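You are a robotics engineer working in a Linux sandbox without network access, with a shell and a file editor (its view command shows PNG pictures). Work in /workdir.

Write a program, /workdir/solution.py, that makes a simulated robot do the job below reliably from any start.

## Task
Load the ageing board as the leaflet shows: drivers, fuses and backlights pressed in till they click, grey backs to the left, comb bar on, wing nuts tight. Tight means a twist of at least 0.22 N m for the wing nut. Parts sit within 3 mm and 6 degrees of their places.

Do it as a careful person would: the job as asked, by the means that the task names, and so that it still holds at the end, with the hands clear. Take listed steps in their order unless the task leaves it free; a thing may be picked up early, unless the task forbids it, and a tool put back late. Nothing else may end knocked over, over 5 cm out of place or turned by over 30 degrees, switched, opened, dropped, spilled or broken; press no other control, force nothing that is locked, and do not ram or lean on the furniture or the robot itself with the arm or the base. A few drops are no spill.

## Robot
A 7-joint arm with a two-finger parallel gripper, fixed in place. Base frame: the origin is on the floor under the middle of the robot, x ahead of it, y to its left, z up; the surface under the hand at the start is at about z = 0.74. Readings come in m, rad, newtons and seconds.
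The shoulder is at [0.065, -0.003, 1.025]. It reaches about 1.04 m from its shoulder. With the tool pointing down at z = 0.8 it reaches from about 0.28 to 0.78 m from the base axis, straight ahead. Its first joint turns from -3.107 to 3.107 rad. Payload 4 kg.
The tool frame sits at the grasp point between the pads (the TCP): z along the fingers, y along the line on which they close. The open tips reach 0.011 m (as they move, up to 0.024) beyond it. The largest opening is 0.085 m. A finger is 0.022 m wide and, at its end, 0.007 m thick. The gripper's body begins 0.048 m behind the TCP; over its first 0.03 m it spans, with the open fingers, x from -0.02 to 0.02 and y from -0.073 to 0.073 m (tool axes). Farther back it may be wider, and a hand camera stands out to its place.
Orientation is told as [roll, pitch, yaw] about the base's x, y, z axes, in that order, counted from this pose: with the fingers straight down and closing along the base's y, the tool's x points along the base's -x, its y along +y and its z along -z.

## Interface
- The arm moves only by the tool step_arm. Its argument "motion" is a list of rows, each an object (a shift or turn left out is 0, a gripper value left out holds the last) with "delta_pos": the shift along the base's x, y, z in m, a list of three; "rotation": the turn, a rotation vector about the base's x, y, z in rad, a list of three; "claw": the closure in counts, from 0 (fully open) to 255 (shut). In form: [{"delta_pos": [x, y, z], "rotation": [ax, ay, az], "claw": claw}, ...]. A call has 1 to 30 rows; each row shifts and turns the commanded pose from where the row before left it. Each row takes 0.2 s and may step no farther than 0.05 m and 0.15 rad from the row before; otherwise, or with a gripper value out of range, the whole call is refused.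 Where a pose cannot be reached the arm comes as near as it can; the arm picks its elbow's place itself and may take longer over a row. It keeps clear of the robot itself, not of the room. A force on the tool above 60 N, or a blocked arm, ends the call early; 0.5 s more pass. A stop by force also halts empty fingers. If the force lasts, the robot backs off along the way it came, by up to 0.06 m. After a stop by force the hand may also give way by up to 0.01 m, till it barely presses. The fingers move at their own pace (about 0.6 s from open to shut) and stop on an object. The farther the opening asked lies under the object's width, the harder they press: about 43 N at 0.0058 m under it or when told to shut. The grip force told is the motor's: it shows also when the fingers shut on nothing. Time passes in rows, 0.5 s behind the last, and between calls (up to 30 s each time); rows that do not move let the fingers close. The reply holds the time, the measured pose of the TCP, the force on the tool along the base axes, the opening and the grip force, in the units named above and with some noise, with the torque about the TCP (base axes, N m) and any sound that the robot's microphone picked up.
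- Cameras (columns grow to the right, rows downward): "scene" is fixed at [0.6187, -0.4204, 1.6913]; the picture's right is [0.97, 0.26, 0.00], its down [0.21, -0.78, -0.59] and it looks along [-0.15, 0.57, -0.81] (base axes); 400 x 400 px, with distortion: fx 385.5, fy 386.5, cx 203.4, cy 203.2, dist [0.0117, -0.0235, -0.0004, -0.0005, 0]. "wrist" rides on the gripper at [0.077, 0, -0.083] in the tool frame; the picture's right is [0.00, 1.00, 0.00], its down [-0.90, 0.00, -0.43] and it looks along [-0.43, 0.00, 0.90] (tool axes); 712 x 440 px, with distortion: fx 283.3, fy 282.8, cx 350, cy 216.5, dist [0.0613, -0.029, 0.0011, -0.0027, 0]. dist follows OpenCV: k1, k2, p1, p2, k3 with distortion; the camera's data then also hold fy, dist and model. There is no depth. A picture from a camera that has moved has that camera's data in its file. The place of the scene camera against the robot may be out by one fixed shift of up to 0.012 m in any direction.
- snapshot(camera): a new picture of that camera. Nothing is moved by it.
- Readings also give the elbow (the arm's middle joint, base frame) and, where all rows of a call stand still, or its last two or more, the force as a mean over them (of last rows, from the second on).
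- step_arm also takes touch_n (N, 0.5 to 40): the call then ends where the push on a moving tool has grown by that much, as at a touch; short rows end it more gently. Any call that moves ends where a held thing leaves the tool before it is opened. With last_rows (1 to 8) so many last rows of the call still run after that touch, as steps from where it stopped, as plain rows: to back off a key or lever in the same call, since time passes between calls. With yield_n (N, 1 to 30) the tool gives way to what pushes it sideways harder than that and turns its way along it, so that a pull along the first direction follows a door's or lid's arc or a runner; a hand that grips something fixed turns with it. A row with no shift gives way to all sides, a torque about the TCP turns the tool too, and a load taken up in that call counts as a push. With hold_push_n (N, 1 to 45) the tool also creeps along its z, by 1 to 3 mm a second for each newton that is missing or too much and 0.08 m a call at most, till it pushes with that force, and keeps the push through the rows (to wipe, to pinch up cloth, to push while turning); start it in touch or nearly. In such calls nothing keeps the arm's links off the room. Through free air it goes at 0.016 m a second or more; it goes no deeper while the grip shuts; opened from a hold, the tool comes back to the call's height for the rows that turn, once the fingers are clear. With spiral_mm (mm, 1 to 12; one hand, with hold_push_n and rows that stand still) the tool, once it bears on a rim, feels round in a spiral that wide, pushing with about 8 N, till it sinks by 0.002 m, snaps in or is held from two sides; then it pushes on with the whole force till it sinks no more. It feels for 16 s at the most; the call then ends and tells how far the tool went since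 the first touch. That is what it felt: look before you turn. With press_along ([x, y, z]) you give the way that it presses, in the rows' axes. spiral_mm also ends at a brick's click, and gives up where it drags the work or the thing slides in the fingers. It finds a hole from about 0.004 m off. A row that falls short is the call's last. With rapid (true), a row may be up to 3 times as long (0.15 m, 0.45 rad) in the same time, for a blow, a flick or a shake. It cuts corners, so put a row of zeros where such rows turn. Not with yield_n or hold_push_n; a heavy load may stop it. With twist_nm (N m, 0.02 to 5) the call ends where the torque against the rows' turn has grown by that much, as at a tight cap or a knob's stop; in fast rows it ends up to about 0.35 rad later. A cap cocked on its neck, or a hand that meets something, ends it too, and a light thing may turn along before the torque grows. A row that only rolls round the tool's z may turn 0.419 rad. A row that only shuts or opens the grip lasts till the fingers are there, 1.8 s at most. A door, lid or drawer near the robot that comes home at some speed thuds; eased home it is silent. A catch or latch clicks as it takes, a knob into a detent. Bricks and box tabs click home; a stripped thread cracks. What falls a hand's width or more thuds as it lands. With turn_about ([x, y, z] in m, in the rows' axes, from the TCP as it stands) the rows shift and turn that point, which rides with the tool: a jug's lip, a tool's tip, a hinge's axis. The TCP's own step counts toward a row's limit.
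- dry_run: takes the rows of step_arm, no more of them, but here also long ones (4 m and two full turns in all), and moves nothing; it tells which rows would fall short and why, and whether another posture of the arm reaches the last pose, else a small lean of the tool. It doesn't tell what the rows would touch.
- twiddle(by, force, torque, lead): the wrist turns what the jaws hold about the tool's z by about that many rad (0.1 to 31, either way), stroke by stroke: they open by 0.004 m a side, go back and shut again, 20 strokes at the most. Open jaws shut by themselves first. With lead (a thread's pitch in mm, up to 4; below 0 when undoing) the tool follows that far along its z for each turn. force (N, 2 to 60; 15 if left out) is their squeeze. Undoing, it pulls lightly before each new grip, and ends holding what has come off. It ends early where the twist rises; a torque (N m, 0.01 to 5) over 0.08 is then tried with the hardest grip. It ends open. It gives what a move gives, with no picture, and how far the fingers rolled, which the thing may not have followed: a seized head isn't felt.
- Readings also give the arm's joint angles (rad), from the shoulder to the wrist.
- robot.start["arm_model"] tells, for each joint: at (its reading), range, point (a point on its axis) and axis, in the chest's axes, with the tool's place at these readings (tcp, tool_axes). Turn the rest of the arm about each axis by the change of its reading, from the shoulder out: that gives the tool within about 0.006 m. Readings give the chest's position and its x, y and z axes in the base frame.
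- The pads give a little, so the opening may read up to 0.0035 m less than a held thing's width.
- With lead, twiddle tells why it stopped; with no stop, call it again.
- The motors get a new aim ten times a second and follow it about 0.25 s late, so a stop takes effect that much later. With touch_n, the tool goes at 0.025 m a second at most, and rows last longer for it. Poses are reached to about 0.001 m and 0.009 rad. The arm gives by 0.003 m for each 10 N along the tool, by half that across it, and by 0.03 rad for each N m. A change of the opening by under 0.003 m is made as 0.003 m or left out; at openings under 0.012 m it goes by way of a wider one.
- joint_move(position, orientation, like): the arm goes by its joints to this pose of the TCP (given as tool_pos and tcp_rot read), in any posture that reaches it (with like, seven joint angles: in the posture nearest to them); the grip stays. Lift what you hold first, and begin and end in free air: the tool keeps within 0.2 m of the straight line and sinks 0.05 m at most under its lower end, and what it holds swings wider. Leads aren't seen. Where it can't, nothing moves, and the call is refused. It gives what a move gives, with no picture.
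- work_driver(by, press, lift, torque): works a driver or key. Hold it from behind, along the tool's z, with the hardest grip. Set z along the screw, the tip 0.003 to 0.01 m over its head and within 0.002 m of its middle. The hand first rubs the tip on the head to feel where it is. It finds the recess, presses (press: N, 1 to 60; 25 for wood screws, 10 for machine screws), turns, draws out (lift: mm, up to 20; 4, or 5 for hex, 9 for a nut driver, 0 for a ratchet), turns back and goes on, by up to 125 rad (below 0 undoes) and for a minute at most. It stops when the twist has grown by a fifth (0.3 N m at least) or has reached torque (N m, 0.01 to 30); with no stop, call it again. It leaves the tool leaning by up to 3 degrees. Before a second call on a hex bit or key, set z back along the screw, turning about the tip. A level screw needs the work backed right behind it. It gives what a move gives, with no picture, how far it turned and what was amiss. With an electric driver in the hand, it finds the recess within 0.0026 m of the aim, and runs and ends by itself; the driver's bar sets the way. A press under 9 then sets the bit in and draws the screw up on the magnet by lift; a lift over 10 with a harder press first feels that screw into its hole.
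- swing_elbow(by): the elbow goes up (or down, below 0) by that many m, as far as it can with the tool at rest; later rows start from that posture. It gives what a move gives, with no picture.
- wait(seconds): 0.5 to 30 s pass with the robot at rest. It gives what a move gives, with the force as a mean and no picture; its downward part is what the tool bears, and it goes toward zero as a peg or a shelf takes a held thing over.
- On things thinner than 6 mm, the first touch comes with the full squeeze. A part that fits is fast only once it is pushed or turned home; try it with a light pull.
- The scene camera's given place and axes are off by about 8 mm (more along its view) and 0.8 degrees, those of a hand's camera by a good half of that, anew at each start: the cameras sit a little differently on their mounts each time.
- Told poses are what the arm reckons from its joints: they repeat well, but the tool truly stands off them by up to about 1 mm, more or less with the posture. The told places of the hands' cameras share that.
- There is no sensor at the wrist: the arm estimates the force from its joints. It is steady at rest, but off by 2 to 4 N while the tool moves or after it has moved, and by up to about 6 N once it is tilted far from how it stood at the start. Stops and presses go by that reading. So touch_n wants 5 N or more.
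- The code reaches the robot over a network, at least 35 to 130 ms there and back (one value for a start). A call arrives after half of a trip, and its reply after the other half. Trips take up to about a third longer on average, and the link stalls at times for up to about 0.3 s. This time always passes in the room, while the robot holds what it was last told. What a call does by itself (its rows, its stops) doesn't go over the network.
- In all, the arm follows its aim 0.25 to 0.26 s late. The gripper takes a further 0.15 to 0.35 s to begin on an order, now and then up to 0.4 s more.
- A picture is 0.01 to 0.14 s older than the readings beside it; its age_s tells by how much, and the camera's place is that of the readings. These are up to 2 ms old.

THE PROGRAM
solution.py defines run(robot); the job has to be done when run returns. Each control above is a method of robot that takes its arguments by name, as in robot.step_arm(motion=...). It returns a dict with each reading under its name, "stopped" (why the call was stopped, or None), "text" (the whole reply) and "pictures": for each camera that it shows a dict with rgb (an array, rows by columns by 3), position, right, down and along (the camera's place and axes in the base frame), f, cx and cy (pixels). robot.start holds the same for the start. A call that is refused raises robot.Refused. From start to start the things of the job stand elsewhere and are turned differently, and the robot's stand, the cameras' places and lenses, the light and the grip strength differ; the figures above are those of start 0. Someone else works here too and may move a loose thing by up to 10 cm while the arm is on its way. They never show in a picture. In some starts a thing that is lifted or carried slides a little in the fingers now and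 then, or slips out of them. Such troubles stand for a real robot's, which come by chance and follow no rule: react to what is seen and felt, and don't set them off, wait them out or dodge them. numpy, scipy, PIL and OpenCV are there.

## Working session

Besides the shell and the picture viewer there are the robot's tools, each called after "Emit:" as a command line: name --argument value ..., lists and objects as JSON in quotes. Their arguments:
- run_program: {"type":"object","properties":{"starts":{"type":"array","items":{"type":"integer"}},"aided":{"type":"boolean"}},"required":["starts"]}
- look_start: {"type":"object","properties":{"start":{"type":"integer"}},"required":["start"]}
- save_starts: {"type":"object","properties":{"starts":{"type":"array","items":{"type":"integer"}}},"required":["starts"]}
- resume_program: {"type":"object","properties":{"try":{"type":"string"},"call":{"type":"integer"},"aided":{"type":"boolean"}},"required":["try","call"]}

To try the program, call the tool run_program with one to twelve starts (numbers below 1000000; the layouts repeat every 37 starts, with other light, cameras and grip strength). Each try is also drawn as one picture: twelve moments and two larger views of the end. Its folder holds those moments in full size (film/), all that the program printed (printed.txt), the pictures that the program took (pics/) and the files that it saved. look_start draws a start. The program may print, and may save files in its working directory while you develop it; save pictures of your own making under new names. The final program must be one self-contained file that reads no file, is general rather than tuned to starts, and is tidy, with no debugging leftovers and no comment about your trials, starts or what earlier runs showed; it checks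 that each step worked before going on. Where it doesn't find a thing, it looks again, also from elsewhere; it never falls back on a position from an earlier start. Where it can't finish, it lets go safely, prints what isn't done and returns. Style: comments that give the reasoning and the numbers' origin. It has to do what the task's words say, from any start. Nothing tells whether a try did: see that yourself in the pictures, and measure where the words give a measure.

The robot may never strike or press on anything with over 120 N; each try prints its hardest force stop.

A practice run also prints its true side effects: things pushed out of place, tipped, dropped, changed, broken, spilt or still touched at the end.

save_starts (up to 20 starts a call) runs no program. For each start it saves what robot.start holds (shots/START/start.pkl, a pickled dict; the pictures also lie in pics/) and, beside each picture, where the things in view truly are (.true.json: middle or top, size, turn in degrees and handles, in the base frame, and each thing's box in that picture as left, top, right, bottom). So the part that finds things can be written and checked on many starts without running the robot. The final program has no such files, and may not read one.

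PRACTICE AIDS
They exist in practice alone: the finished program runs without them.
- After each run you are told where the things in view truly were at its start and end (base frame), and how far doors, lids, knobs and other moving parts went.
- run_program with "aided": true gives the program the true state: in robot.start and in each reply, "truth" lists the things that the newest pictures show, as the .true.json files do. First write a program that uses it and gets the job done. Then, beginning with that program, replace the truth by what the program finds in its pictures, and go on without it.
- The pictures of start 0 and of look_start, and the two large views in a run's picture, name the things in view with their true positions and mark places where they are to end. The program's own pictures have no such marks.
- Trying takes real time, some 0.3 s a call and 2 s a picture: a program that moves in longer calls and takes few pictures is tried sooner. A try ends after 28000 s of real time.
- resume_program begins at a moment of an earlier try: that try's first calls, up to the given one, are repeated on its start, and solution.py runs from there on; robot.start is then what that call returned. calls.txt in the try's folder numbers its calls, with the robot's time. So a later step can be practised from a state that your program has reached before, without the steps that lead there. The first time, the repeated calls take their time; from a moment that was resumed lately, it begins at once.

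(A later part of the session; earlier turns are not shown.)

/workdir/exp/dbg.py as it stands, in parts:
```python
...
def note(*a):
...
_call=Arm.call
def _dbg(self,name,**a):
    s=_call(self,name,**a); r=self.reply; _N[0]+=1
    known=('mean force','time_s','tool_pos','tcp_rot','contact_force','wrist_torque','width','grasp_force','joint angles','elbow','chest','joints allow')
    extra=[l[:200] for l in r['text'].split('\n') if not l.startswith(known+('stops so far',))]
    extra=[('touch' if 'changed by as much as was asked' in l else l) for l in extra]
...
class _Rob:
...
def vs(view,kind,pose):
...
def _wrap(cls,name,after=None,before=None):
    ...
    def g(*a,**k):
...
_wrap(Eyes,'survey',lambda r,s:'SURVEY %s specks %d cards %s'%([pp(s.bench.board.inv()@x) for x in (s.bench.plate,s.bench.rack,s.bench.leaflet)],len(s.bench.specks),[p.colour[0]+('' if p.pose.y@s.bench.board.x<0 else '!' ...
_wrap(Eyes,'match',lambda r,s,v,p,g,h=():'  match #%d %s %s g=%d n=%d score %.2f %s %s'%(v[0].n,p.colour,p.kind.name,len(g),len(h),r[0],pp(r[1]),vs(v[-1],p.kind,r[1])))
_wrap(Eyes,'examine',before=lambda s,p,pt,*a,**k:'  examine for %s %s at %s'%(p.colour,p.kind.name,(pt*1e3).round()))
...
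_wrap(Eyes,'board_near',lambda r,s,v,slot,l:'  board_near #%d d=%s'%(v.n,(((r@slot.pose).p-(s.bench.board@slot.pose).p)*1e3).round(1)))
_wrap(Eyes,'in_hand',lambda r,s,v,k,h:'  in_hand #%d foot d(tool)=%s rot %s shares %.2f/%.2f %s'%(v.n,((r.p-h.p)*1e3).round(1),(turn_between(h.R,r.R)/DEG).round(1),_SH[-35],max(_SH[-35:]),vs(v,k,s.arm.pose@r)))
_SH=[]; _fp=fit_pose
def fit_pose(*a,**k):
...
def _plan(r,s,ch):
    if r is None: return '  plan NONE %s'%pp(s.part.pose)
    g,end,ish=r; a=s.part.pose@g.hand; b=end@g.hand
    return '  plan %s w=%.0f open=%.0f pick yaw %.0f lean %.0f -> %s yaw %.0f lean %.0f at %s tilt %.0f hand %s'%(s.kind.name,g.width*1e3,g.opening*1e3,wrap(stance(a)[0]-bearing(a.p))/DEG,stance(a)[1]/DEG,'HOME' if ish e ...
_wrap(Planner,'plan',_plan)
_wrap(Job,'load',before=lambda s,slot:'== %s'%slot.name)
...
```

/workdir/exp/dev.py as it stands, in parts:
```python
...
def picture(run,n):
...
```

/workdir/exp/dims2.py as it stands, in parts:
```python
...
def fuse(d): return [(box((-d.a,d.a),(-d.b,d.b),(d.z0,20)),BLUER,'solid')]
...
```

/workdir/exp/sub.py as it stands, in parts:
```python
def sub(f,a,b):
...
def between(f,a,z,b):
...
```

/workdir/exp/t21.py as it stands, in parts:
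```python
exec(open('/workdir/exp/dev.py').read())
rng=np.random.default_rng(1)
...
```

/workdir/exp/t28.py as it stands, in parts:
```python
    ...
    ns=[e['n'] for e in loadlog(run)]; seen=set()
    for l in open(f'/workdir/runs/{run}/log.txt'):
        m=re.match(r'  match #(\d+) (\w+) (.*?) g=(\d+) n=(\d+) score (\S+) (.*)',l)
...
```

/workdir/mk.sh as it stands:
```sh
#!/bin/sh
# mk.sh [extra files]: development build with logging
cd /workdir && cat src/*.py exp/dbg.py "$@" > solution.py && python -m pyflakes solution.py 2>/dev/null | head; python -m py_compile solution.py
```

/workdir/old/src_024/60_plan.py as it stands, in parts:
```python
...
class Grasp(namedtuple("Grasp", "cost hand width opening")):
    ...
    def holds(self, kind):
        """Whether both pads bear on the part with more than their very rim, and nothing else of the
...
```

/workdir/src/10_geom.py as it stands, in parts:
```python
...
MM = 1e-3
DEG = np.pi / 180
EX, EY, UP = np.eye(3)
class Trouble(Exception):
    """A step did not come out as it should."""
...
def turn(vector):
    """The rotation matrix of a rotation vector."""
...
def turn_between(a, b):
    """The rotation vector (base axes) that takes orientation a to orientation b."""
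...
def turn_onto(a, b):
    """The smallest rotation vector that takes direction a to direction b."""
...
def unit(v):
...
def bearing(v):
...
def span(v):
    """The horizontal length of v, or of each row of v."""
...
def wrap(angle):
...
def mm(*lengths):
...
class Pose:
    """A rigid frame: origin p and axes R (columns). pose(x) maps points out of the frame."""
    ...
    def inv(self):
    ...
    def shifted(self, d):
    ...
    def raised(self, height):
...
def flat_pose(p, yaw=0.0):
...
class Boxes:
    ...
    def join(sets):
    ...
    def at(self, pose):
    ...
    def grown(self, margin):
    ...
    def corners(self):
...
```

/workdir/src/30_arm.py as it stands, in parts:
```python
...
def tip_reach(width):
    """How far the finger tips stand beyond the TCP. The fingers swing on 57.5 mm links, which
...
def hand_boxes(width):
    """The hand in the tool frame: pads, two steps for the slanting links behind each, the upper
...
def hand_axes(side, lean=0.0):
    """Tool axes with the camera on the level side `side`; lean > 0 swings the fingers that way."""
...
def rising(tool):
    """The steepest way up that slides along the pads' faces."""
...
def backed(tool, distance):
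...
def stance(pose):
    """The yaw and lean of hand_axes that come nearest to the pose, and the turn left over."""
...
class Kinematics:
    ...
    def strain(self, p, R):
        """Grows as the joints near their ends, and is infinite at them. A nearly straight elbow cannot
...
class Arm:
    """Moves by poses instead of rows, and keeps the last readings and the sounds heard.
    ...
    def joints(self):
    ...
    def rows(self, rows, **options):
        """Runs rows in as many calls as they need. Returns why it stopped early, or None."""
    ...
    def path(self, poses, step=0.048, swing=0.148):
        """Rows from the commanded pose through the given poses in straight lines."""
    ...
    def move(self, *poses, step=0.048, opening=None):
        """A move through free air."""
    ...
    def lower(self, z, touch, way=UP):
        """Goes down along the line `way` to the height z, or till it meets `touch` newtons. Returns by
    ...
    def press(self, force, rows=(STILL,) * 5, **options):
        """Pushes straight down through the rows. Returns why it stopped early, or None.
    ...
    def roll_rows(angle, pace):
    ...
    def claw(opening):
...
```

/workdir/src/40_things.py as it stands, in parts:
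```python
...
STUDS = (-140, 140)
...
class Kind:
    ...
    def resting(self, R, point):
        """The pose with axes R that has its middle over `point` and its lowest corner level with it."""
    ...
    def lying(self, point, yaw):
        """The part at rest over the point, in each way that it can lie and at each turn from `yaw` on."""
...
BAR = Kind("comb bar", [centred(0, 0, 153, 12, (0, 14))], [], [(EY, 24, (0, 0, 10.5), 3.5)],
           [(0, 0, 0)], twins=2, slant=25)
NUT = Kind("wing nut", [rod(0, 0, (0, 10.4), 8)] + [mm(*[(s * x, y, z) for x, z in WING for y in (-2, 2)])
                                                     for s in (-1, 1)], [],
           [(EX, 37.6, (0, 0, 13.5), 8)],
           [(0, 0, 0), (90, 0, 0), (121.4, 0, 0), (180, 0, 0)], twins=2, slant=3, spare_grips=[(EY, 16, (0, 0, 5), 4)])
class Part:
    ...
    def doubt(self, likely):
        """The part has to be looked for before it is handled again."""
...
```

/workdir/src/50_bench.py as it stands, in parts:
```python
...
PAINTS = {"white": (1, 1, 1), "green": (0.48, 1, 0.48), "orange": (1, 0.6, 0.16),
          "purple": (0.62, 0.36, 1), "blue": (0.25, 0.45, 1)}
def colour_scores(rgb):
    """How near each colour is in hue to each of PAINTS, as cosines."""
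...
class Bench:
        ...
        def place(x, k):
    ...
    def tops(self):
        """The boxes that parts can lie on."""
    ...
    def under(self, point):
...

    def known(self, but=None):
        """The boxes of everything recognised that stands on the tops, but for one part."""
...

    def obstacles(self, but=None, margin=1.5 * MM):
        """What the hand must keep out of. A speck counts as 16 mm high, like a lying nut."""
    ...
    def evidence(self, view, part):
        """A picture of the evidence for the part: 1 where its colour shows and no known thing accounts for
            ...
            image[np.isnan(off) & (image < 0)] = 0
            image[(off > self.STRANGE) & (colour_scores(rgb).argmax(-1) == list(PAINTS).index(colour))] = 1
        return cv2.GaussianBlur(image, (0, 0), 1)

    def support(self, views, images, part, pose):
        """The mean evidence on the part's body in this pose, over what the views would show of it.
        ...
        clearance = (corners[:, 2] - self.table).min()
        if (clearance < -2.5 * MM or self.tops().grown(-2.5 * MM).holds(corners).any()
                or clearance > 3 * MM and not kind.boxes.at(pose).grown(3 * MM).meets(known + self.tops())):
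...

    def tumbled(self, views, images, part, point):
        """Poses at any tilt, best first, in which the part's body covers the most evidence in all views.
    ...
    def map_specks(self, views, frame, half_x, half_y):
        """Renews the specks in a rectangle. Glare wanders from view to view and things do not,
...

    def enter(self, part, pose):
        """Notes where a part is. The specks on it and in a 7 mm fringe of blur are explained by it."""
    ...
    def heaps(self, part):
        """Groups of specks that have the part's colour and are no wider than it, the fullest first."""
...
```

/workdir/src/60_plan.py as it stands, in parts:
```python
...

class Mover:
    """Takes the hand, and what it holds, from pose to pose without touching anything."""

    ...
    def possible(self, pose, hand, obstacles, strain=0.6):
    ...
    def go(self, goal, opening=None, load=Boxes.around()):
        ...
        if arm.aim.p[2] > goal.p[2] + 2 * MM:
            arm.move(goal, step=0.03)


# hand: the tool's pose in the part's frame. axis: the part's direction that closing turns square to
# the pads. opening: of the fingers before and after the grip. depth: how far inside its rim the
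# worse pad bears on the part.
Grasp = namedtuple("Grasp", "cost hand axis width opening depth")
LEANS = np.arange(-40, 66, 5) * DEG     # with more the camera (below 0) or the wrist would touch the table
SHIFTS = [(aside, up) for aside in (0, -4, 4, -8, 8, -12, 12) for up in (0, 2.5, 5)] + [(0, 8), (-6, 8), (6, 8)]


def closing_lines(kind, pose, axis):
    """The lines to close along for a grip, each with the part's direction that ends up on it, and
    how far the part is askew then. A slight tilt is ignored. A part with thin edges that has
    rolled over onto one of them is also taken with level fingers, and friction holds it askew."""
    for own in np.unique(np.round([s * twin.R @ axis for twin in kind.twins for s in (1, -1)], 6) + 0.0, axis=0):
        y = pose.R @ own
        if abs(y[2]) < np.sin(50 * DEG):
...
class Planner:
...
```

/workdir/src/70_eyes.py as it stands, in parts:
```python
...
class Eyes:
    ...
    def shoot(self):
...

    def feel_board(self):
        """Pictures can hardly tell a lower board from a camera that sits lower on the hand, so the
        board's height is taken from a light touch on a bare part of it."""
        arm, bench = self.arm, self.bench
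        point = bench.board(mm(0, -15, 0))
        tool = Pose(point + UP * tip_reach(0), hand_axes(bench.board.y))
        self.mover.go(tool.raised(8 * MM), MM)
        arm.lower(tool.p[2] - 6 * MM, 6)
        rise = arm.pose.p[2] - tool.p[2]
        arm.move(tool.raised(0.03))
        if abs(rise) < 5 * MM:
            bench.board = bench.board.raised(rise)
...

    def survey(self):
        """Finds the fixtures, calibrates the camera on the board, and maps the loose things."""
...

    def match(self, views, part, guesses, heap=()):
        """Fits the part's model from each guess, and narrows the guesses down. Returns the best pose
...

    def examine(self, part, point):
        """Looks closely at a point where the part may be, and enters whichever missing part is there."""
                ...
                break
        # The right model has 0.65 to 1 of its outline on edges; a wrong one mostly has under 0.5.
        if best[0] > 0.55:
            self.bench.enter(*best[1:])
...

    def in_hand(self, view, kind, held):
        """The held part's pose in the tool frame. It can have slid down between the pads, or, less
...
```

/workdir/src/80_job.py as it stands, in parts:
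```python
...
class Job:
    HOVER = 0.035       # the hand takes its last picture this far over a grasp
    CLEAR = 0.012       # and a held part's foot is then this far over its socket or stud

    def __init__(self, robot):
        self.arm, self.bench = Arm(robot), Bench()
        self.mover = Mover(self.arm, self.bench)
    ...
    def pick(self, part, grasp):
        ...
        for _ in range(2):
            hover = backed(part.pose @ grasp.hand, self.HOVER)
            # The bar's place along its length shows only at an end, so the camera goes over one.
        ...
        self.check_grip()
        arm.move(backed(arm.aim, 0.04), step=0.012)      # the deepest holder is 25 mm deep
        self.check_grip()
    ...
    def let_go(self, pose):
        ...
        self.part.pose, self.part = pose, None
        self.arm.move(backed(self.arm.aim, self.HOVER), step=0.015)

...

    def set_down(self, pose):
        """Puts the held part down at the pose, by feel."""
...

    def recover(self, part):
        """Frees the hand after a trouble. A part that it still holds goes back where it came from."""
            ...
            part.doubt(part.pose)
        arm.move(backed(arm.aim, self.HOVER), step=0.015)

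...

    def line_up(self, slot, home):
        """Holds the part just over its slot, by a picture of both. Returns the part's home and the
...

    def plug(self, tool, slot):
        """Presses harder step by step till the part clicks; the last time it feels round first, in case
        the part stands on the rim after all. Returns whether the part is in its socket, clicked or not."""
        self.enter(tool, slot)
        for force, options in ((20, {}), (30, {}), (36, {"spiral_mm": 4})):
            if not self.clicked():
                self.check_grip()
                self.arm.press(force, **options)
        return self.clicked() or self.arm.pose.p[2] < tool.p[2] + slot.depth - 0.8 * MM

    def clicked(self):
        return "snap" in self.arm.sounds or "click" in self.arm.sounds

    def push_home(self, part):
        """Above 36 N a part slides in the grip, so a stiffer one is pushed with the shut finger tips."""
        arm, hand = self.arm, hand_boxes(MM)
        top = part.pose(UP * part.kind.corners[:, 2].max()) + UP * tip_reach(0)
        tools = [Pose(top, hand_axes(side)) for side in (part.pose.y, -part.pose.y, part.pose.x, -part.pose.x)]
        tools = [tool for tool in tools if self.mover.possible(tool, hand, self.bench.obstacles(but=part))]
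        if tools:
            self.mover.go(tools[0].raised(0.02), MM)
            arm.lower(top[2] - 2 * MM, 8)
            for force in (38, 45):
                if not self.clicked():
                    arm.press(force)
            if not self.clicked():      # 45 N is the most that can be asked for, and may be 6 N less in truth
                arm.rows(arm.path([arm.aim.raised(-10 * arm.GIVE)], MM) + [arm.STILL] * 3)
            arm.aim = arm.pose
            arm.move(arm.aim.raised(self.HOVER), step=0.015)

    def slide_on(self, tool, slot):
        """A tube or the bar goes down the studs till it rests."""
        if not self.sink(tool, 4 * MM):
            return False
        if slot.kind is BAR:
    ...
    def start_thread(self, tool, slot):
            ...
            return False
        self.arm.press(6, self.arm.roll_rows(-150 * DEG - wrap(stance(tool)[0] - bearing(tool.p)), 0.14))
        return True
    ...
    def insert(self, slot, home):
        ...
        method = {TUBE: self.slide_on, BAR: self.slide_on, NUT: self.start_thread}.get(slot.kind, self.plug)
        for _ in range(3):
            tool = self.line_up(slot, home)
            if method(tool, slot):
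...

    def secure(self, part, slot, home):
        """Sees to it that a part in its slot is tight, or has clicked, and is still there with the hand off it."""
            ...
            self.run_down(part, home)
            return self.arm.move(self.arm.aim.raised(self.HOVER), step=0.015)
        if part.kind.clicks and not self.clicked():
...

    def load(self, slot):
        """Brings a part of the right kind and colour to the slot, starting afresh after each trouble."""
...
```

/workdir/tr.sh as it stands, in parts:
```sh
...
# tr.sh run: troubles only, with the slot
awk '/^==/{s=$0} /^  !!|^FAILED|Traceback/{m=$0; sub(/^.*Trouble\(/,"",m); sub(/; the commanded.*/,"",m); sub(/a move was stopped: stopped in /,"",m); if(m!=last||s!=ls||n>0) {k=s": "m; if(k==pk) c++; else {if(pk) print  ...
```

```bash
cd /workdir && cat > /tmp/e.py <<'E'
exec(open('/workdir/exp/sub.py').read())
B='src/50_bench.py'
sub(B,'''            image[(off > self.STRANGE) & (colour_scores(rgb).argmax(-1) == list(PAINTS).index(colour))] = 1
''','''            # Glare turns a colour towards white, so each colour but white is given a lead.
            scores = colour_scores(rgb) + 0.03 * (np.array(list(PAINTS)) == colour) * (colour != "white")
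            image[(off > self.STRANGE) & (scores.argmax(-1) == list(PAINTS).index(colour))] = 1
''')
sub(B,'clearance < -2.5 * MM or self.tops().grown(-2.5 * MM).holds(corners).any()','clearance < -3.5 * MM or self.tops().grown(-3.5 * MM).holds(corners).any()')
sub(B,'''    def known(self, but=None):''','''    def laid_flat(self, kind, pose):
        """The pose with the part flat on the top under it, if it is within 6 degrees and 4 mm of that."""
        face = np.rint(pose.R[2] * 0.503)       # the part's axis that is within 6 degrees of upright
        if face.any() and (face[2] < 1 or not kind.clicks):
            flat = kind.resting(turn(turn_onto(pose.R @ face, UP)) @ pose.R, self.under(pose(kind.middle)))
            if np.linalg.norm(flat(kind.middle) - pose(kind.middle)) < 4 * MM:
                return flat
        return None

    def known(self, but=None):''')
E_='src/70_eyes.py'
between(E_,'    def feel_board(self):','    def survey(self):','''    def feel_board(self):
        """Pictures can hardly tell a lower board from a camera that sits lower on the hand, so the
        board's height is taken from a light touch on a bare part of it."""
        bench = self.bench
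        rise = self.mover.touch(bench.board @ flat_pose(mm(0, -15, 0)), 6 * MM)
        self.mover.rise()
        if abs(rise) < 5 * MM:
            bench.board = bench.board.raised(rise)
        return abs(rise) < 5 * MM

''')
between(E_,'    def match(self, views','    def examine(self','''    def match(self, views, images, part, guesses, heap=()):
        """Fits the part's model from each guess, and narrows the guesses down. Returns the best pose
        and its score: the share of its outline that lies on edges, less what the evidence in
        `images` speaks against it, and less a little for specks of the heap that it leaves unexplained."""
        kind, screens = part.kind, self.bench.known(but=part)
        screens = screens[span(screens.p - guesses[0].p) < 0.25]

        def judged(guess, shift, swing, reaches):
            pose, score = fit_pose(views, kind.model, guess, shift, swing, reaches, kind.middle,
                                   screens=screens, spacing=max(3, 60 * kind.radius))
            # The true pose has a support of 0 (a nut, with its hole) to 1; edges of other things give -0.3 or less.
            score -= np.interp(self.bench.support(views, images, part, pose), (-0.5, -0.1, 0.5), (0.5, 0.1, 0))
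            if len(heap):
                score -= 0.5 * (1 - kind.boxes.at(pose).grown(5 * MM).holds(heap + 7 * MM * UP).mean())
            return score, pose

        for keep, *freedom in ((10, (5, 5, 2), (4, 4, 8), (9, 5)), (3, (2, 2, 2), (6, 6, 5), (5, 4, 3)),
                               (1, (1, 1, 1), (3, 3, 3), (3, 2))):
            fits = sorted((judged(guess, *freedom) for guess in guesses), key=lambda f: -f[0])[:keep]
            guesses = [pose for _, pose in fits]
        # That a part lies flat tells its height and tilt better than the pictures do.
        flat = self.bench.laid_flat(kind, guesses[0])
        if flat:
            score, pose = judged(flat, (1.5, 1.5, 0.05), (0.05, 0.05, 2), (4, 3, 2))
            if score > fits[0][0] - 0.1:
                return max(score, fits[0][0]), pose
        return fits[0]

    def sightings(self, views, part, point):
        """What the views may show at the point, as (score, pose, part); the quickest tests come first."""
        bench, size = self.bench, part.kind.radius + 0.07
        images = functools.cache(lambda some: [bench.evidence(view, some) for view in views])
        if part.likely and span(part.likely(part.kind.middle) - point) < 0.01:
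            yield *self.match(views, images(part), part, [part.likely]), part
        # Any of the missing parts, lying flat on a heap of specks of its colour.
        bench.map_specks(views, flat_pose(point), size, size)
        for other in {(p.kind, p.colour): p for p in [*bench.parts, part] if p.pose is None}.values():
            for heap in [h for h in bench.heaps(other) if span(h.mean(0) - point) < other.kind.radius + 0.01][:1]:
                long_way = bearing(np.linalg.eigh(np.cov(heap[:, :2].T))[1][:, 1])
                guesses = other.kind.lying(bench.under(heap.mean(0)), long_way)
                yield *self.match(views, images(other), other, guesses, heap), other
        # The part itself, further off or propped up on something.
        guesses = bench.tumbled(views, images(part), part, point)[:120]
        if guesses:
            flat = part.kind.lying(bench.under(guesses[0](part.kind.middle)), bearing(guesses[0].z))
            yield *self.match(views, images(part), part, flat + guesses), part

''')
sub(E_,'''        # The right model has 0.65 to 1 of its outline on edges; a wrong one mostly has under 0.5.
        if best[0] > 0.55:''','''        # The right model scores 0.6 to 1; a wrong one mostly under 0.45.
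        if best[0] > 0.5:''')
between(E_,'    def in_hand(self',None,'''    def in_hand(self, view, kind, held, first, pressed=False):
        """The held part's pose in the tool frame. It can have slid down between the pads at any time
        since it was taken with the tool at `first`. Only a press can also have pushed it up, or turned
        it between them. The greater the change, the better it has to fit the picture."""
        if kind is BAR:     # its ends are out of view, and its sides alone tell nothing new
            return held
        tool = self.arm.pose
        ups = [rising(tool), tool.R @ first.R.T @ rising(first)]
        ups = [*ups, unit(sum(ups))] if ups[0] @ ups[1] < 0.9 else ups[:1]
        slides = [(0, UP)] + list(itertools.product((3, 6, 9), ups)) + [(-3, ups[0]), (-6, ups[0])] * pressed
        pads, fits = tool([0, 0, tip_reach(self.arm.width) - 5 * MM]), [(0.3, tool @ held)]
        for (slid, up), turned in itertools.product(slides, (0, -7, 7, -14, 14) if pressed else (0,)):
            guess = (tool @ held).shifted(-slid * MM * up).turned(tool.y * turned * DEG, pads)
            pose, share = fit_pose([view], kind.model, guess, (0.8, 0.3, 0.8), (0.4, 2 if turned else 0.8, 0.3),
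                                   (4, 3, 2), guess.inv()(pads), tool.R)
            fits.append((share - 0.04 * (slid != 0) - 0.01 * abs(slid) - 0.15 * (turned != 0) - 0.005 * abs(turned), pose))
        return tool.inv() @ max(fits, key=lambda f: f[0])[1]
''')
P='src/60_plan.py'
sub(P,'''            arm.move(goal, step=0.03)

''','''            arm.move(goal, step=0.03)

    def rise(self):
        """Draws the fingers up from where they are, by more than the deepest holder's 25 mm."""
        self.arm.move(backed(self.arm.aim, HOVER), step=0.013)

    def touch(self, place, scope, part=None):
        """Lowers the shut finger tips onto a place (a pose) of the part, from `scope` above to `scope`
        below it. Returns how far above it they met something."""
        tools = [Pose(place.p + UP * tip_reach(0), hand_axes(side)) for side in (place.y, -place.y, place.x, -place.x)]
        for tool in sorted(tools, key=lambda t: self.arm.kinematics.strain(t.p, t.R)):
            if self.possible(tool.raised(2 * MM), hand_boxes(MM), self.bench.obstacles(but=part)):
                self.go(tool.raised(scope + 0.01), MM)
                return self.arm.lower(tool.p[2] - scope, 7) - scope
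        raise Trouble("there is no room for the finger tips")

''')
sub(P,'''class Mover:
''','''HOVER = 0.035       # the hand takes its last picture this far over a grasp


class Mover:
''')
J='src/80_job.py'
s=open('/workdir/'+J).read()
s=s.replace('''    HOVER = 0.035       # the hand takes its last picture this far over a grasp
    CLEAR = 0.012       # and a held part's foot is then this far over its socket or stud
''','''    CLEAR = 0.016       # a held part's foot is this far over its socket or stud for the last picture
''').replace('arm.move(backed(arm.aim, 0.04), step=0.012)      # the deepest holder is 25 mm deep','self.mover.rise()')
s=s.replace('self.arm.move(backed(self.arm.aim, self.HOVER), step=0.015)','self.mover.rise()').replace('arm.move(backed(arm.aim, self.HOVER), step=0.015)','self.mover.rise()').replace('self.arm.move(self.arm.aim.raised(self.HOVER), step=0.015)','self.mover.rise()').replace('self.HOVER','HOVER')
open('/workdir/'+J,'w').write(s)
between(J,'    def set_down(self, pose):','    def recover','''    def check_hold(self, pressed=False):
        """Takes a picture, and reads from it how the part now sits in the hand."""
        view = self.eyes.shoot()
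        self.held = self.eyes.in_hand(view, self.part.kind, self.held, self.origin @ self.grasp.hand, pressed)
        return view

    def set_down(self, pose):
        """Puts the held part down at the pose, by feel. A holder's mouth can be 25 mm above that."""
        part = self.part
        self.carry(pose.raised(0.04))
        self.check_hold()
        tool = pose @ self.held.inv()
        self.arm.move(tool.raised(0.032))
        self.sink(tool, 4 * MM)
        self.let_go(pose)
        part.doubt(pose)

''')
between(J,'    def line_up(self','    def enter(self','''    def line_up(self, slot, home, pressed):
        """Holds the part just over its slot, by a picture of both. Returns the tool's pose for the
        part's being home."""
        self.carry(home.raised(slot.depth + self.CLEAR))
        view = self.check_hold(pressed)
        board = self.eyes.board_near(view, slot, slot.kind.boxes.at(self.arm.pose @ self.held))
        tool = board @ self.bench.board.inv() @ home @ self.held.inv()
        self.arm.move(tool.raised(slot.depth + self.CLEAR / 2))
        return tool

''')
between(J,'    def plug(self','    def clicked','''    def plug(self, tool, slot):
        """Presses harder step by step till the part clicks; the last time it feels round first, in case
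        the part stands on the rim after all. Returns whether the part is in its socket, clicked or not."""
        self.enter(tool, slot)
        for force, options in ((20, {}), (30, {}), (36, {"spiral_mm": 4})):
            self.check_grip()
            self.arm.press(force, **options)
            if self.clicked():
                return True
            off = self.arm.pose.p - tool.p
            if span(off) > 4 * MM or off[2] < -4 * MM:      # beside the socket, or the part turns in the grip
                return False
        return off[2] < slot.depth - 0.8 * MM

''')
between(J,'    def push_home(self','    def slide_on','''    def push_home(self, part):
        """Above 36 N a part slides in the grip, so a stiffer one is pushed with the shut finger tips.
        They go on pushing only while they stay on its top."""
        arm, top = self.arm, part.pose @ flat_pose(UP * part.kind.corners[:, 2].max())
        self.mover.touch(top, 8 * MM, part)
        for force in (38, 45, None):
            off = arm.pose.p - top.p - UP * tip_reach(0)
            if self.clicked() or span(off) > 3 * MM or off[2] < -1.5 * MM:
                break
            if force:
                arm.press(force)
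            else:       # 45 N is the most that can be asked for, and may be 6 N less in truth
                arm.rows(arm.path([arm.aim.raised(-7 * arm.GIVE)], MM) + [arm.STILL] * 3)
        arm.aim = arm.pose
        self.mover.rise()

''')
sub(J,'''        if not self.sink(tool, 4 * MM):
            return False''','''        if not self.sink(tool, 12 * MM):     # the part may have slid in the grip by 6 mm, and the bar catch 5 mm up
            return False''')
sub(J,'''        self.arm.press(6, self.arm.roll_rows(-150 * DEG - wrap(stance(tool)[0] - bearing(tool.p)), 0.14))''','''        self.arm.press(6, self.arm.roll_rows(min(-2.6 - self.arm.joints[6], 0), 0.14))''')
sub(J,'''        for _ in range(3):
            tool = self.line_up(slot, home)''','''        for tries in range(3):
            tool = self.line_up(slot, home, tries > 0)''')
between(J,'    def secure(self','    def load(self','''    def is_down(self, part, home):
        """Whether a part in its slot needs no more pushing. A shoulder or a backlight can hold an
        end of the bar up by 3 to 5 mm, which a touch beside each stud shows."""
        if part.kind is not BAR:
            return self.clicked() or not part.kind.clicks
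        heights = []
        for x in STUDS:
            heights.append(self.mover.touch(home @ flat_pose(mm(0.8 * x, 0, 14)), 8 * MM, part))
            self.mover.rise()
        return np.abs(heights).max() < 1.6 * MM

    def secure(self, part, slot, home):
        """Sees to it that a part in its slot is tight or all the way down, and is still there with the hand off it."""
        if part.kind is NUT:
            self.run_down(part, home)
            return self.mover.rise()
        if part.kind.clicks and not self.clicked():
            self.push_home(part)
        if not self.is_down(part, home):
            raise Trouble(f"the {slot.name} is not all the way down")
        if not self.eyes.confirm(part):
            raise Trouble(f"the {slot.name} has not stayed in its place")

    def advance(self, part, slot, chance):
        """Takes the part one step on its way to the slot. Returns whether it is there now."""
        home = self.bench.board @ slot.pose
        off = part.middle - home(part.kind.middle)
        inside = span(off) < 3 * MM and part.pose.tilt < 6 * DEG and off[2] < (slot.depth if part.kind is NUT else 3 * MM)
        if not (inside and self.is_down(part, home)):
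            step = Planner(self.mover, part, home).plan(chance)
            if step is None:
                raise Trouble(f"the {slot.name} cannot be gripped where it lies")
            grasp, goal = step
            self.arm.sounds = ""
            self.pick(part, grasp)
            if not np.allclose(goal.p, home.p):
                self.set_down(goal)
                return False
            self.insert(slot, goal)
        self.secure(part, slot, home)
        return True

''')
D='exp/dbg.py'
sub(D,"lambda r,s,v,p,g,h=():","lambda r,s,v,im,p,g,h=():")
between(D,"_wrap(Eyes,'in_hand'","_SH=[]",'''_wrap(Eyes,'in_hand',lambda r,s,v,k,h,f,pr=False:'  in_hand #%d foot d(tool)=%s rot %s share %s %s'%(v.n,((r.p-h.p)*1e3).round(1),(turn_between(h.R,r.R)/DEG).round(1),'%.2f/%.2f'%(_SH[0],max(_SH)) if _SH else '',vs(v,k,s.arm.pose@r)),before=lambda *a:_SH.clear() or '    #in')
''')
between(D,"    g,end,ish=r;","_wrap(Planner",'''    g,end=r; ish=np.allclose(end.p,s.home.p); a=s.part.pose@g.hand; b=end@g.hand
    return '  plan %s w=%.0f/%.0f d=%.1f yaw %.0f lean %.0f roll %.0f -> %s yaw %.0f lean %.0f at %s tilt %.0f'%(s.kind.name,g.width*1e3,g.opening*1e3,g.depth*1e3,wrap(stance(a)[0]-bearing(a.p))/DEG,stance(a)[1]/DEG,np.arcsin(a.y[2])/DEG,'HOME' if ish else 'stage',wrap(stance(b)[0]-bearing(b.p))/DEG,stance(b)[1]/DEG,(end.p*1e3).round(),end.tilt/DEG)
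''')
sub(D,"    s=_call(self,name,**a); r=self.reply; _N[0]+=1\n","    s=_call(self,name,**a); r=self.reply; _N[0]+=1\n    if name=='swing_elbow': note('    #%d swing q=%s'%(_N[0],self.joints)); return s\n")
open('/workdir/'+D,'a').write('''_wrap(Mover,'touch',lambda r,s,*a:'  touch %.1f'%(r*1e3))
_wrap(Mover,'unwind',before=lambda s:'  UNWIND %s'%s.arm.joints)
_wrap(Job,'sink',lambda r,s,tool,*a:'  sink %s d=%s'%(r,((s.arm.pose.p-tool.p)*1e3).round(1)))
''')
E
python /tmp/e.py; ./mk.sh; cat exp/t21.py
```

```text
exec(open('/workdir/exp/dev.py').read())
rng=np.random.default_rng(1)
C=[c for c in cases(runs_of(22),'in_hand') if c[2] is not BAR]; bad=0; tot=0; t0=time.time()
for run,n,kind,col in C:
    v=view_of(run,n); e=entry(run,n); j=state(run,n); tool=j.arm.pose; held=j.held
    r=j.eyes.in_hand(v,kind,held); d,t=tdiff(v,kind,tool@r); ch=(r.p-held.p)*1e3
    if np.linalg.norm(ch)>1.3 or (d is not None and np.linalg.norm(d)>1.8): print(run,n,kind.name,'change',ch.round(1),(turn_between(held.R,r.R)[1]/DEG).round(1),'truth',d if d is None else d.round(1))
    for k in range(2):
        s=rng.uniform(1.5,7); h=tool.inv()@(tool@r).shifted(rising(tool)*s*MM)
        q=j.eyes.in_hand(v,kind,h); err=((tool@q).p-(tool@r).p)*1e3; tot+=1
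        if np.linalg.norm(err[:2])>1.2 or abs(err[2])>2: bad+=1; print('   fail',run,n,kind.name,'slid %.1f'%s,err.round(1))
print(bad,tot,(time.time()-t0)/tot/1.5)
C=cases(runs_of(22),'refit')
for run,n,kind,col in C:
    v=view_of(run,n); j=state(run,n); p=min((p for p in j.bench.parts if p.kind is kind and p.pose),key=lambda p:span(p.middle-j.arm.pose.p))
    p.measured=kind in (DRIVER,NUT,BAR) or (run=='022_start22' and n>255)
    pose,share=j.eyes.refit(v,p); d,t=tdiff(v,kind,pose)
    if share<0.6 or (d is not None and np.linalg.norm(d)>2): print(run,n,kind.name,'%.2f'%share,d if d is None else d.round(1),t and t['tilt'],round(pose.tilt/DEG))
```

```bash
cd /workdir && cat > exp/drop.py <<'E'
# drop harness: lets go of the held part at a random moment, once in a slot
_DP=dict(driver=0.3,fuse=0.6,backlight=0.5,tube=0.6,bar=0.5,nut=0.5); _DS={'mode':None}
_rng=np.random.default_rng(int(time.time()*1000)%100000)
_ld2=Job.load
def _ld3(self,slot):
    _DS['mode']=_rng.choice(['lift','carry','carry']) if _rng.random()<_DP[slot.kind.name.split()[-1]] else None
    _DS['left']=None
    return _ld2(self,slot)
Job.load=_ld3
def _let(arm,rows):
    j=JOB[0]; rows=[dict(r) for r in rows]; k=max(0,len(rows)-3); rows[k]['claw']=arm.claw(max(arm.width+8*MM,14*MM))
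    _rows(arm,rows+[arm.STILL]); note('  DROP %s at %s'%(_DS['mode'],((arm.pose@j.held).p*1e3).round())); _DS['mode']=None
    return 'harness: the held thing left the tool'
_rows=Arm.rows
def _rows2(self,rows,**o):
    j=JOB[0]
    if j.part and _DS['mode'] and not o:
        moving=[r for r in rows if np.any(r.get('delta_pos',0))]
        if _DS['mode']=='lift' and len(moving)>1: return _let(self,moving+[self.STILL]*2)
        if _DS['mode']=='carry' and moving:
            if _DS['left'] is None: _DS['left']=int(_rng.integers(5,16))
            if _DS['left']<=len(moving): return _let(self,moving[:_DS['left']])
            _DS['left']-=len(moving)
    elif j.part and o: _DS['mode']=None
    return _rows(self,rows,**o)
Arm.rows=_rows2
E
cat > sm.py <<'E'
import sys,re,glob
# sm.py run...: one line for each slot that had a trouble
for pat in sys.argv[1:]:
  for d in sorted(glob.glob('/workdir/runs/%s*'%pat)):
    t=open(d+'/log.txt').read(); last=re.findall(r' t=(\d+)',t)
    print('##',d.split('/')[-1],'t',last[-1],'unwinds',t.count('UNWIND'),'forcestops',t.count('passed its limit'),'Traceback'*('Traceback' in t))
    for sec in t.split('\n== ')[1:]:
        L=sec.split('\n'); ev=[]; n=None; n0=None; best=None
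        for l in L[1:]:
            m=re.match(r'    #(\d+)',l)
            if m: n=m[1]; n0=n0 or n; continue
            if l.startswith('  DROP'): ev.append('DROP'+l.split()[1][0])
            elif l.startswith('  !!'):
                x=re.sub(r".*Trouble\(.",'',l); x=re.sub(r'a move was stopped: (stopped in row \d+: )?|; the comm.*|.\)$','',x)
                x='slip' if 'left the tool' in x and 'harness' not in x else None if 'harness' in x else '!'+re.sub(r'the (\w+ )?(driver|fuse( of the \w+ zone)?|backlight( \d)?|wing nut|spacer tube|comb bar) ?','',x)[:26]
                if x and (not ev or ev[-1].split('#')[0]!=x): ev.append(x+'#'+str(n))
            elif l.startswith('  examine'): ev.append('x')
            elif l.startswith('  match'):
                m=re.search(r'score (\S+) \[(.*?)\] \[(.*?)\]',l); s=float(m[1])
                if s>0.3 and ev and (ev[-1]=='x' or ev[-1][0]=='x' and s>float(ev[-1][1:4])): ev[-1]='x%3.0f'%(s*100) if 0 else 'x%.2f'%s
            elif l.startswith('  plan'):
                m=re.search(r'w=(\d+)/\d+ d=(\S+) yaw \S+ lean (\S+) roll (\S+) -> (\w+) yaw \S+ lean (\S+)',l)
                ev.append('(w%s d%s %s%s>%s%s)'%(m[1],m[2],m[3],'' if abs(int(m[4]))<5 else 'r'+m[4],m[6],m[5][0]) if m else 'NOPLAN')
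            elif l.startswith('  seat') and ' False ' in l: ev.append('miss')
            elif l.startswith('  push_home'): ev.append('push'+l.split()[1][0])
            elif l.startswith('FAILED'): ev.append('FAILED')
        if any(e[0] in '!DmpFNs' for e in ev):
            out=[]
            for e in ev:
                if len(out)<26: out.append(e)
            print('  %s #%s:'%(L[0].replace('backlight','card').replace('of the ',''),n0),' '.join(out).replace('0.','.'),'...'+ev[-1] if len(ev)>26 else '')
E
./mk.sh exp/drop.py
```

```text
(no output)
```

Emit:
run_program --starts '[3,7,0,6]' --aided true

```text
start 3: the program ran to its end; ended at 4345 s after 2477 calls; force stops 0; side effects: none; picture: runs/025_start3/film.png
truly, at the start (base frame, m): blue comb bar middle [0.364, 0.146, 0.747], turned -49.0 degrees; silver spacer tube middle [0.754, 0.097, 0.785], turned -45.0 degrees; silver spacer tube middle [0.811, 0.04, 0.785], turned -45.0 degrees; white plug-in backlight middle [0.282, 0.453, 0.786], turned -45.0 degrees; white plug-in backlight middle [0.291, 0.551, 0.786], turned -45.0 degrees; white plug-in backlight middle [0.277, 0.353, 0.786], turned -45.0 degrees; green plug-in backlight middle [0.185, 0.445, 0.786], turned -45.0 degrees; green plug-in backlight middle [0.383, 0.459, 0.786], turned -45.0 degrees; green plug-in backlight middle [0.236, 0.499, 0.786], turned -45.0 degrees; orange plug-in backlight middle [0.337, 0.505, 0.786], turned -45.0 degrees; orange plug-in backlight middle [0.33, 0.406, 0.786], turned -45.0 degrees; orange plug-in backlight middle [0.231, 0.399, 0.786], turned -45.0 degrees; green driver block middle [0.77, -0.082, 0.75], turned 106.0 degrees; orange driver block middle [0.646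, -0.135, 0.747], turned 59.0 degrees; white driver block middle [0.713, 0.206, 0.747], turned -147.0 degrees; purple fuse middle [0.668, 0.032, 0.757], turned -45.0 degrees
truly, at the end (base frame, m): blue comb bar middle [0.433, 0.185, 0.747], turned -52.0 degrees; silver spacer tube middle [0.437, 0.352, 0.803], turned -45.0 degrees; silver spacer tube middle [0.635, 0.154, 0.803], turned 37.0 degrees; white plug-in backlight middle [0.082, 0.586, 0.741], turned 101.0 degrees; white plug-in backlight middle [0.499, 0.291, 0.806], turned -45.0 degrees; white plug-in backlight middle [0.463, 0.327, 0.806], turned -45.0 degrees; green plug-in backlight middle [0.536, 0.254, 0.806], turned -45.0 degrees; green plug-in backlight middle [0.518, 0.272, 0.806], turned -45.0 degrees; green plug-in backlight middle [0.555, 0.235, 0.806], turned -45.0 degrees; orange plug-in backlight middle [0.61, 0.18, 0.806], turned -45.0 degrees; orange plug-in backlight middle [0.572, 0.217, 0.806], turned -45.0 degrees; orange plug-in backlight middle [0.592, 0.198, 0.806], turned -45.0 degrees; green driver block middle [0.484, 0.226, 0.779], turned -45.0 degrees; orange driver block middle [0.54, 0.17, 0.779], turned -45.0 degrees; white driver block middle [0.429, 0.281, 0.779], turned -45.0 degrees; purple fuse middle [0.455, 0.255, 0.775], turned -45.0 degrees
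FAILED white backlight 2: a move was stopped: stopped in row 6: the held thing left the tool; the commanded pose is now the measured one
FAILED comb bar: the comb bar cannot be gripped where it lies
Stopped: the comb bar cannot be gripped where it lies.
Not done: comb bar, left wing nut, right wing nut

start 7: the program ran to its end; ended at 2810 s after 1489 calls; force stops 1, the hardest at 60 N; side effects: none; picture: runs/025_start7/film.png
truly, at the start (base frame, m): blue comb bar middle [0.422, 0.124, 0.747], turned 140.0 degrees; silver spacer tube middle [0.79, 0.062, 0.785], turned -45.0 degrees; silver spacer tube middle [0.846, 0.005, 0.785], turned -45.0 degrees; white plug-in backlight middle [0.317, 0.418, 0.786], turned -45.0 degrees; white plug-in backlight middle [0.326, 0.515, 0.786], turned -45.0 degrees; white plug-in backlight middle [0.312, 0.317, 0.786], turned -45.0 degrees; green plug-in backlight middle [0.22, 0.409, 0.786], turned -45.0 degrees; green plug-in backlight middle [0.418, 0.423, 0.786], turned -45.0 degrees; green plug-in backlight middle [0.271, 0.464, 0.786], turned -45.0 degrees; orange plug-in backlight middle [0.372, 0.469, 0.786], turned -45.0 degrees; orange plug-in backlight middle [0.365, 0.37, 0.786], turned -45.0 degrees; orange plug-in backlight middle [0.266, 0.363, 0.786], turned -45.0 degrees; green driver block middle [0.682, -0.154, 0.747], turned 26.0 degrees; orange driver block middle [0.556, -0.022, 0.747], turned -18.0 degrees; white driver block middle [0.568, 0.057, 0.747], turned -40.0 degrees; purple fuse middle [0.703, -0.004, 0.757], turned -45.0 degrees
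truly, at the end (base frame, m): blue comb bar middle [0.422, 0.124, 0.747], turned 140.0 degrees; silver spacer tube middle [0.79, 0.062, 0.785], turned -45.0 degrees; silver spacer tube middle [0.846, 0.005, 0.785], turned -45.0 degrees; white plug-in backlight middle [0.517, 0.273, 0.806], turned -45.0 degrees; white plug-in backlight middle [0.535, 0.255, 0.806], turned -45.0 degrees; white plug-in backlight middle [0.498, 0.292, 0.806], turned -45.0 degrees; green plug-in backlight middle [0.572, 0.218, 0.806], turned -45.0 degrees; green plug-in backlight middle [0.31, 0.32, 0.786], turned -45.0 degrees; green plug-in backlight middle [0.354, 0.414, 0.745], turned -139.0 degrees; orange plug-in backlight middle [0.373, 0.47, 0.786], turned -45.0 degrees; orange plug-in backlight middle [0.365, 0.37, 0.786], turned -45.0 degrees; orange plug-in backlight middle [0.266, 0.363, 0.786], turned -45.0 degrees; green driver block middle [0.52, 0.19, 0.779], turned 135.0 degrees; orange driver block middle [0.194, 0.104, 0.053], turned 127.0 degrees; white driver block middle [0.465, 0.245, 0.779], turned -45.0 degrees; purple fuse middle [0.49, 0.22, 0.775], turned -45.0 degrees
FAILED orange driver: the orange driver was not found
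FAILED fuse of the green zone: the fuse of the green zone cannot be gripped where it lies
FAILED green backlight 1: the backlight is not where it was
FAILED green backlight 3: the green backlight 3 cannot be gripped where it lies
Stopped: the green backlight 3 cannot be gripped where it lies.
Not done: green backlight 3, orange backlight 1, orange backlight 2, orange backlight 3, left spacer tube, right spacer tube, comb bar, left wing nut, right wing nut

start 0: the program ran to its end; ended at 2668 s after 1381 calls; force stops 0; side effects: none; picture: runs/025_start0/film.png
truly, at the start (base frame, m): blue comb bar middle [0.437, 0.048, 0.747], turned -55.0 degrees; silver spacer tube middle [0.754, 0.097, 0.785], turned -45.0 degrees; silver spacer tube middle [0.811, 0.04, 0.785], turned -45.0 degrees; white plug-in backlight middle [0.282, 0.453, 0.786], turned -45.0 degrees; white plug-in backlight middle [0.291, 0.551, 0.786], turned -45.0 degrees; white plug-in backlight middle [0.277, 0.353, 0.786], turned -45.0 degrees; green plug-in backlight middle [0.185, 0.445, 0.786], turned -45.0 degrees; green plug-in backlight middle [0.383, 0.459, 0.786], turned -45.0 degrees; green plug-in backlight middle [0.236, 0.499, 0.786], turned -45.0 degrees; orange plug-in backlight middle [0.337, 0.505, 0.786], turned -45.0 degrees; orange plug-in backlight middle [0.33, 0.406, 0.786], turned -45.0 degrees; orange plug-in backlight middle [0.231, 0.399, 0.786], turned -45.0 degrees; green driver block middle [0.571, 0.034, 0.747], turned -110.0 degrees; orange driver block middle [0.818, -0.12, 0.747], turned 20.0 degrees; white driver block middle [0.709, 0.126, 0.75], turned -110.0 degrees; purple fuse middle [0.668, 0.032, 0.757], turned -45.0 degrees
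truly, at the end (base frame, m): blue comb bar middle [0.437, 0.048, 0.747], turned -55.0 degrees; silver spacer tube middle [0.799, 0.095, 0.752], turned -90.0 degrees; silver spacer tube middle [0.811, 0.04, 0.785], turned -45.0 degrees; white plug-in backlight middle [0.481, 0.309, 0.806], turned -45.0 degrees; white plug-in backlight middle [0.499, 0.29, 0.806], turned -45.0 degrees; white plug-in backlight middle [0.462, 0.327, 0.806], turned -45.0 degrees; green plug-in backlight middle [0.536, 0.253, 0.806], turned -45.0 degrees; green plug-in backlight middle [0.518, 0.272, 0.806], turned -45.0 degrees; green plug-in backlight middle [0.555, 0.235, 0.806], turned -45.0 degrees; orange plug-in backlight middle [0.61, 0.18, 0.806], turned -45.0 degrees; orange plug-in backlight middle [0.573, 0.217, 0.806], turned -45.0 degrees; orange plug-in backlight middle [0.592, 0.199, 0.806], turned -45.0 degrees; green driver block middle [0.484, 0.226, 0.779], turned -45.0 degrees; orange driver block middle [0.54, 0.17, 0.779], turned -45.0 degrees; white driver block middle [0.429, 0.281, 0.779], turned -45.0 degrees; purple fuse middle [0.51, 0.2, 0.775], turned -45.0 degrees
FAILED left spacer tube: the left spacer tube cannot be gripped where it lies
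Stopped: the left spacer tube cannot be gripped where it lies.
Not done: left spacer tube, right spacer tube, comb bar, left wing nut, right wing nut

start 6: the program ran to its end; ended at 3298 s after 1785 calls; force stops 0; side effects: none; picture: runs/025_start6/film.png
truly, at the start (base frame, m): blue comb bar middle [0.344, -0.072, 0.747], turned -74.0 degrees; silver spacer tube middle [0.552, -0.365, 0.785], turned -90.0 degrees; silver spacer tube middle [0.552, -0.445, 0.785], turned -90.0 degrees; white plug-in backlight middle [0.47, 0.221, 0.786], turned -90.0 degrees; white plug-in backlight middle [0.545, 0.284, 0.786], turned -90.0 degrees; white plug-in backlight middle [0.395, 0.154, 0.786], turned -90.0 degrees; green plug-in backlight middle [0.395, 0.284, 0.786], turned -90.0 degrees; green plug-in backlight middle [0.545, 0.154, 0.786], turned -90.0 degrees; green plug-in backlight middle [0.47, 0.286, 0.786], turned -90.0 degrees; orange plug-in backlight middle [0.545, 0.219, 0.786], turned -90.0 degrees; orange plug-in backlight middle [0.47, 0.154, 0.786], turned -90.0 degrees; orange plug-in backlight middle [0.395, 0.219, 0.786], turned -90.0 degrees; green driver block middle [0.506, -0.323, 0.751], turned -161.0 degrees; orange driver block middle [0.609, -0.234, 0.747], turned -172.0 degrees; white driver block middle [0.287, -0.398, 0.747], turned 8.0 degrees; purple fuse middle [0.445, -0.35, 0.757], turned -90.0 degrees
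truly, at the end (base frame, m): blue comb bar middle [0.508, -0.1, 0.851], turned -90.0 degrees; silver spacer tube middle [0.508, 0.04, 0.803], turned 173.0 degrees; silver spacer tube middle [0.508, -0.24, 0.803], turned -120.0 degrees; white plug-in backlight middle [0.508, -0.022, 0.806], turned -90.0 degrees; white plug-in backlight middle [0.509, -0.048, 0.806], turned -90.0 degrees; white plug-in backlight middle [0.38, 0.441, 0.759], turned -16.0 degrees; green plug-in backlight middle [0.509, -0.1, 0.807], turned -90.0 degrees; green plug-in backlight middle [0.569, 0.046, 0.752], turned -179.0 degrees; green plug-in backlight middle [0.51, 0.148, 0.758], turned 14.0 degrees; orange plug-in backlight middle [0.508, -0.204, 0.806], turned -90.0 degrees; orange plug-in backlight middle [0.508, -0.152, 0.806], turned -90.0 degrees; orange plug-in backlight middle [0.508, -0.178, 0.806], turned -90.0 degrees; green driver block middle [0.452, -0.083, 0.779], turned -90.0 degrees; orange driver block middle [0.452, -0.161, 0.779], turned -90.0 degrees; white driver block middle [0.452, -0.005, 0.779], turned -90.0 degrees; purple fuse middle [0.452, -0.041, 0.775], turned 90.0 degrees
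FAILED white backlight 1: a move was stopped: stopped in row 6: the held thing left the tool; the commanded pose is now the measured one
FAILED green backlight 1: the green backlight 1 cannot be gripped where it lies
FAILED green backlight 3: the green backlight 3 cannot be gripped where it lies
FAILED right wing nut: the right wing nut cannot be gripped where it lies
Stopped: the right wing nut cannot be gripped where it lies.
Not done: right wing nut
```

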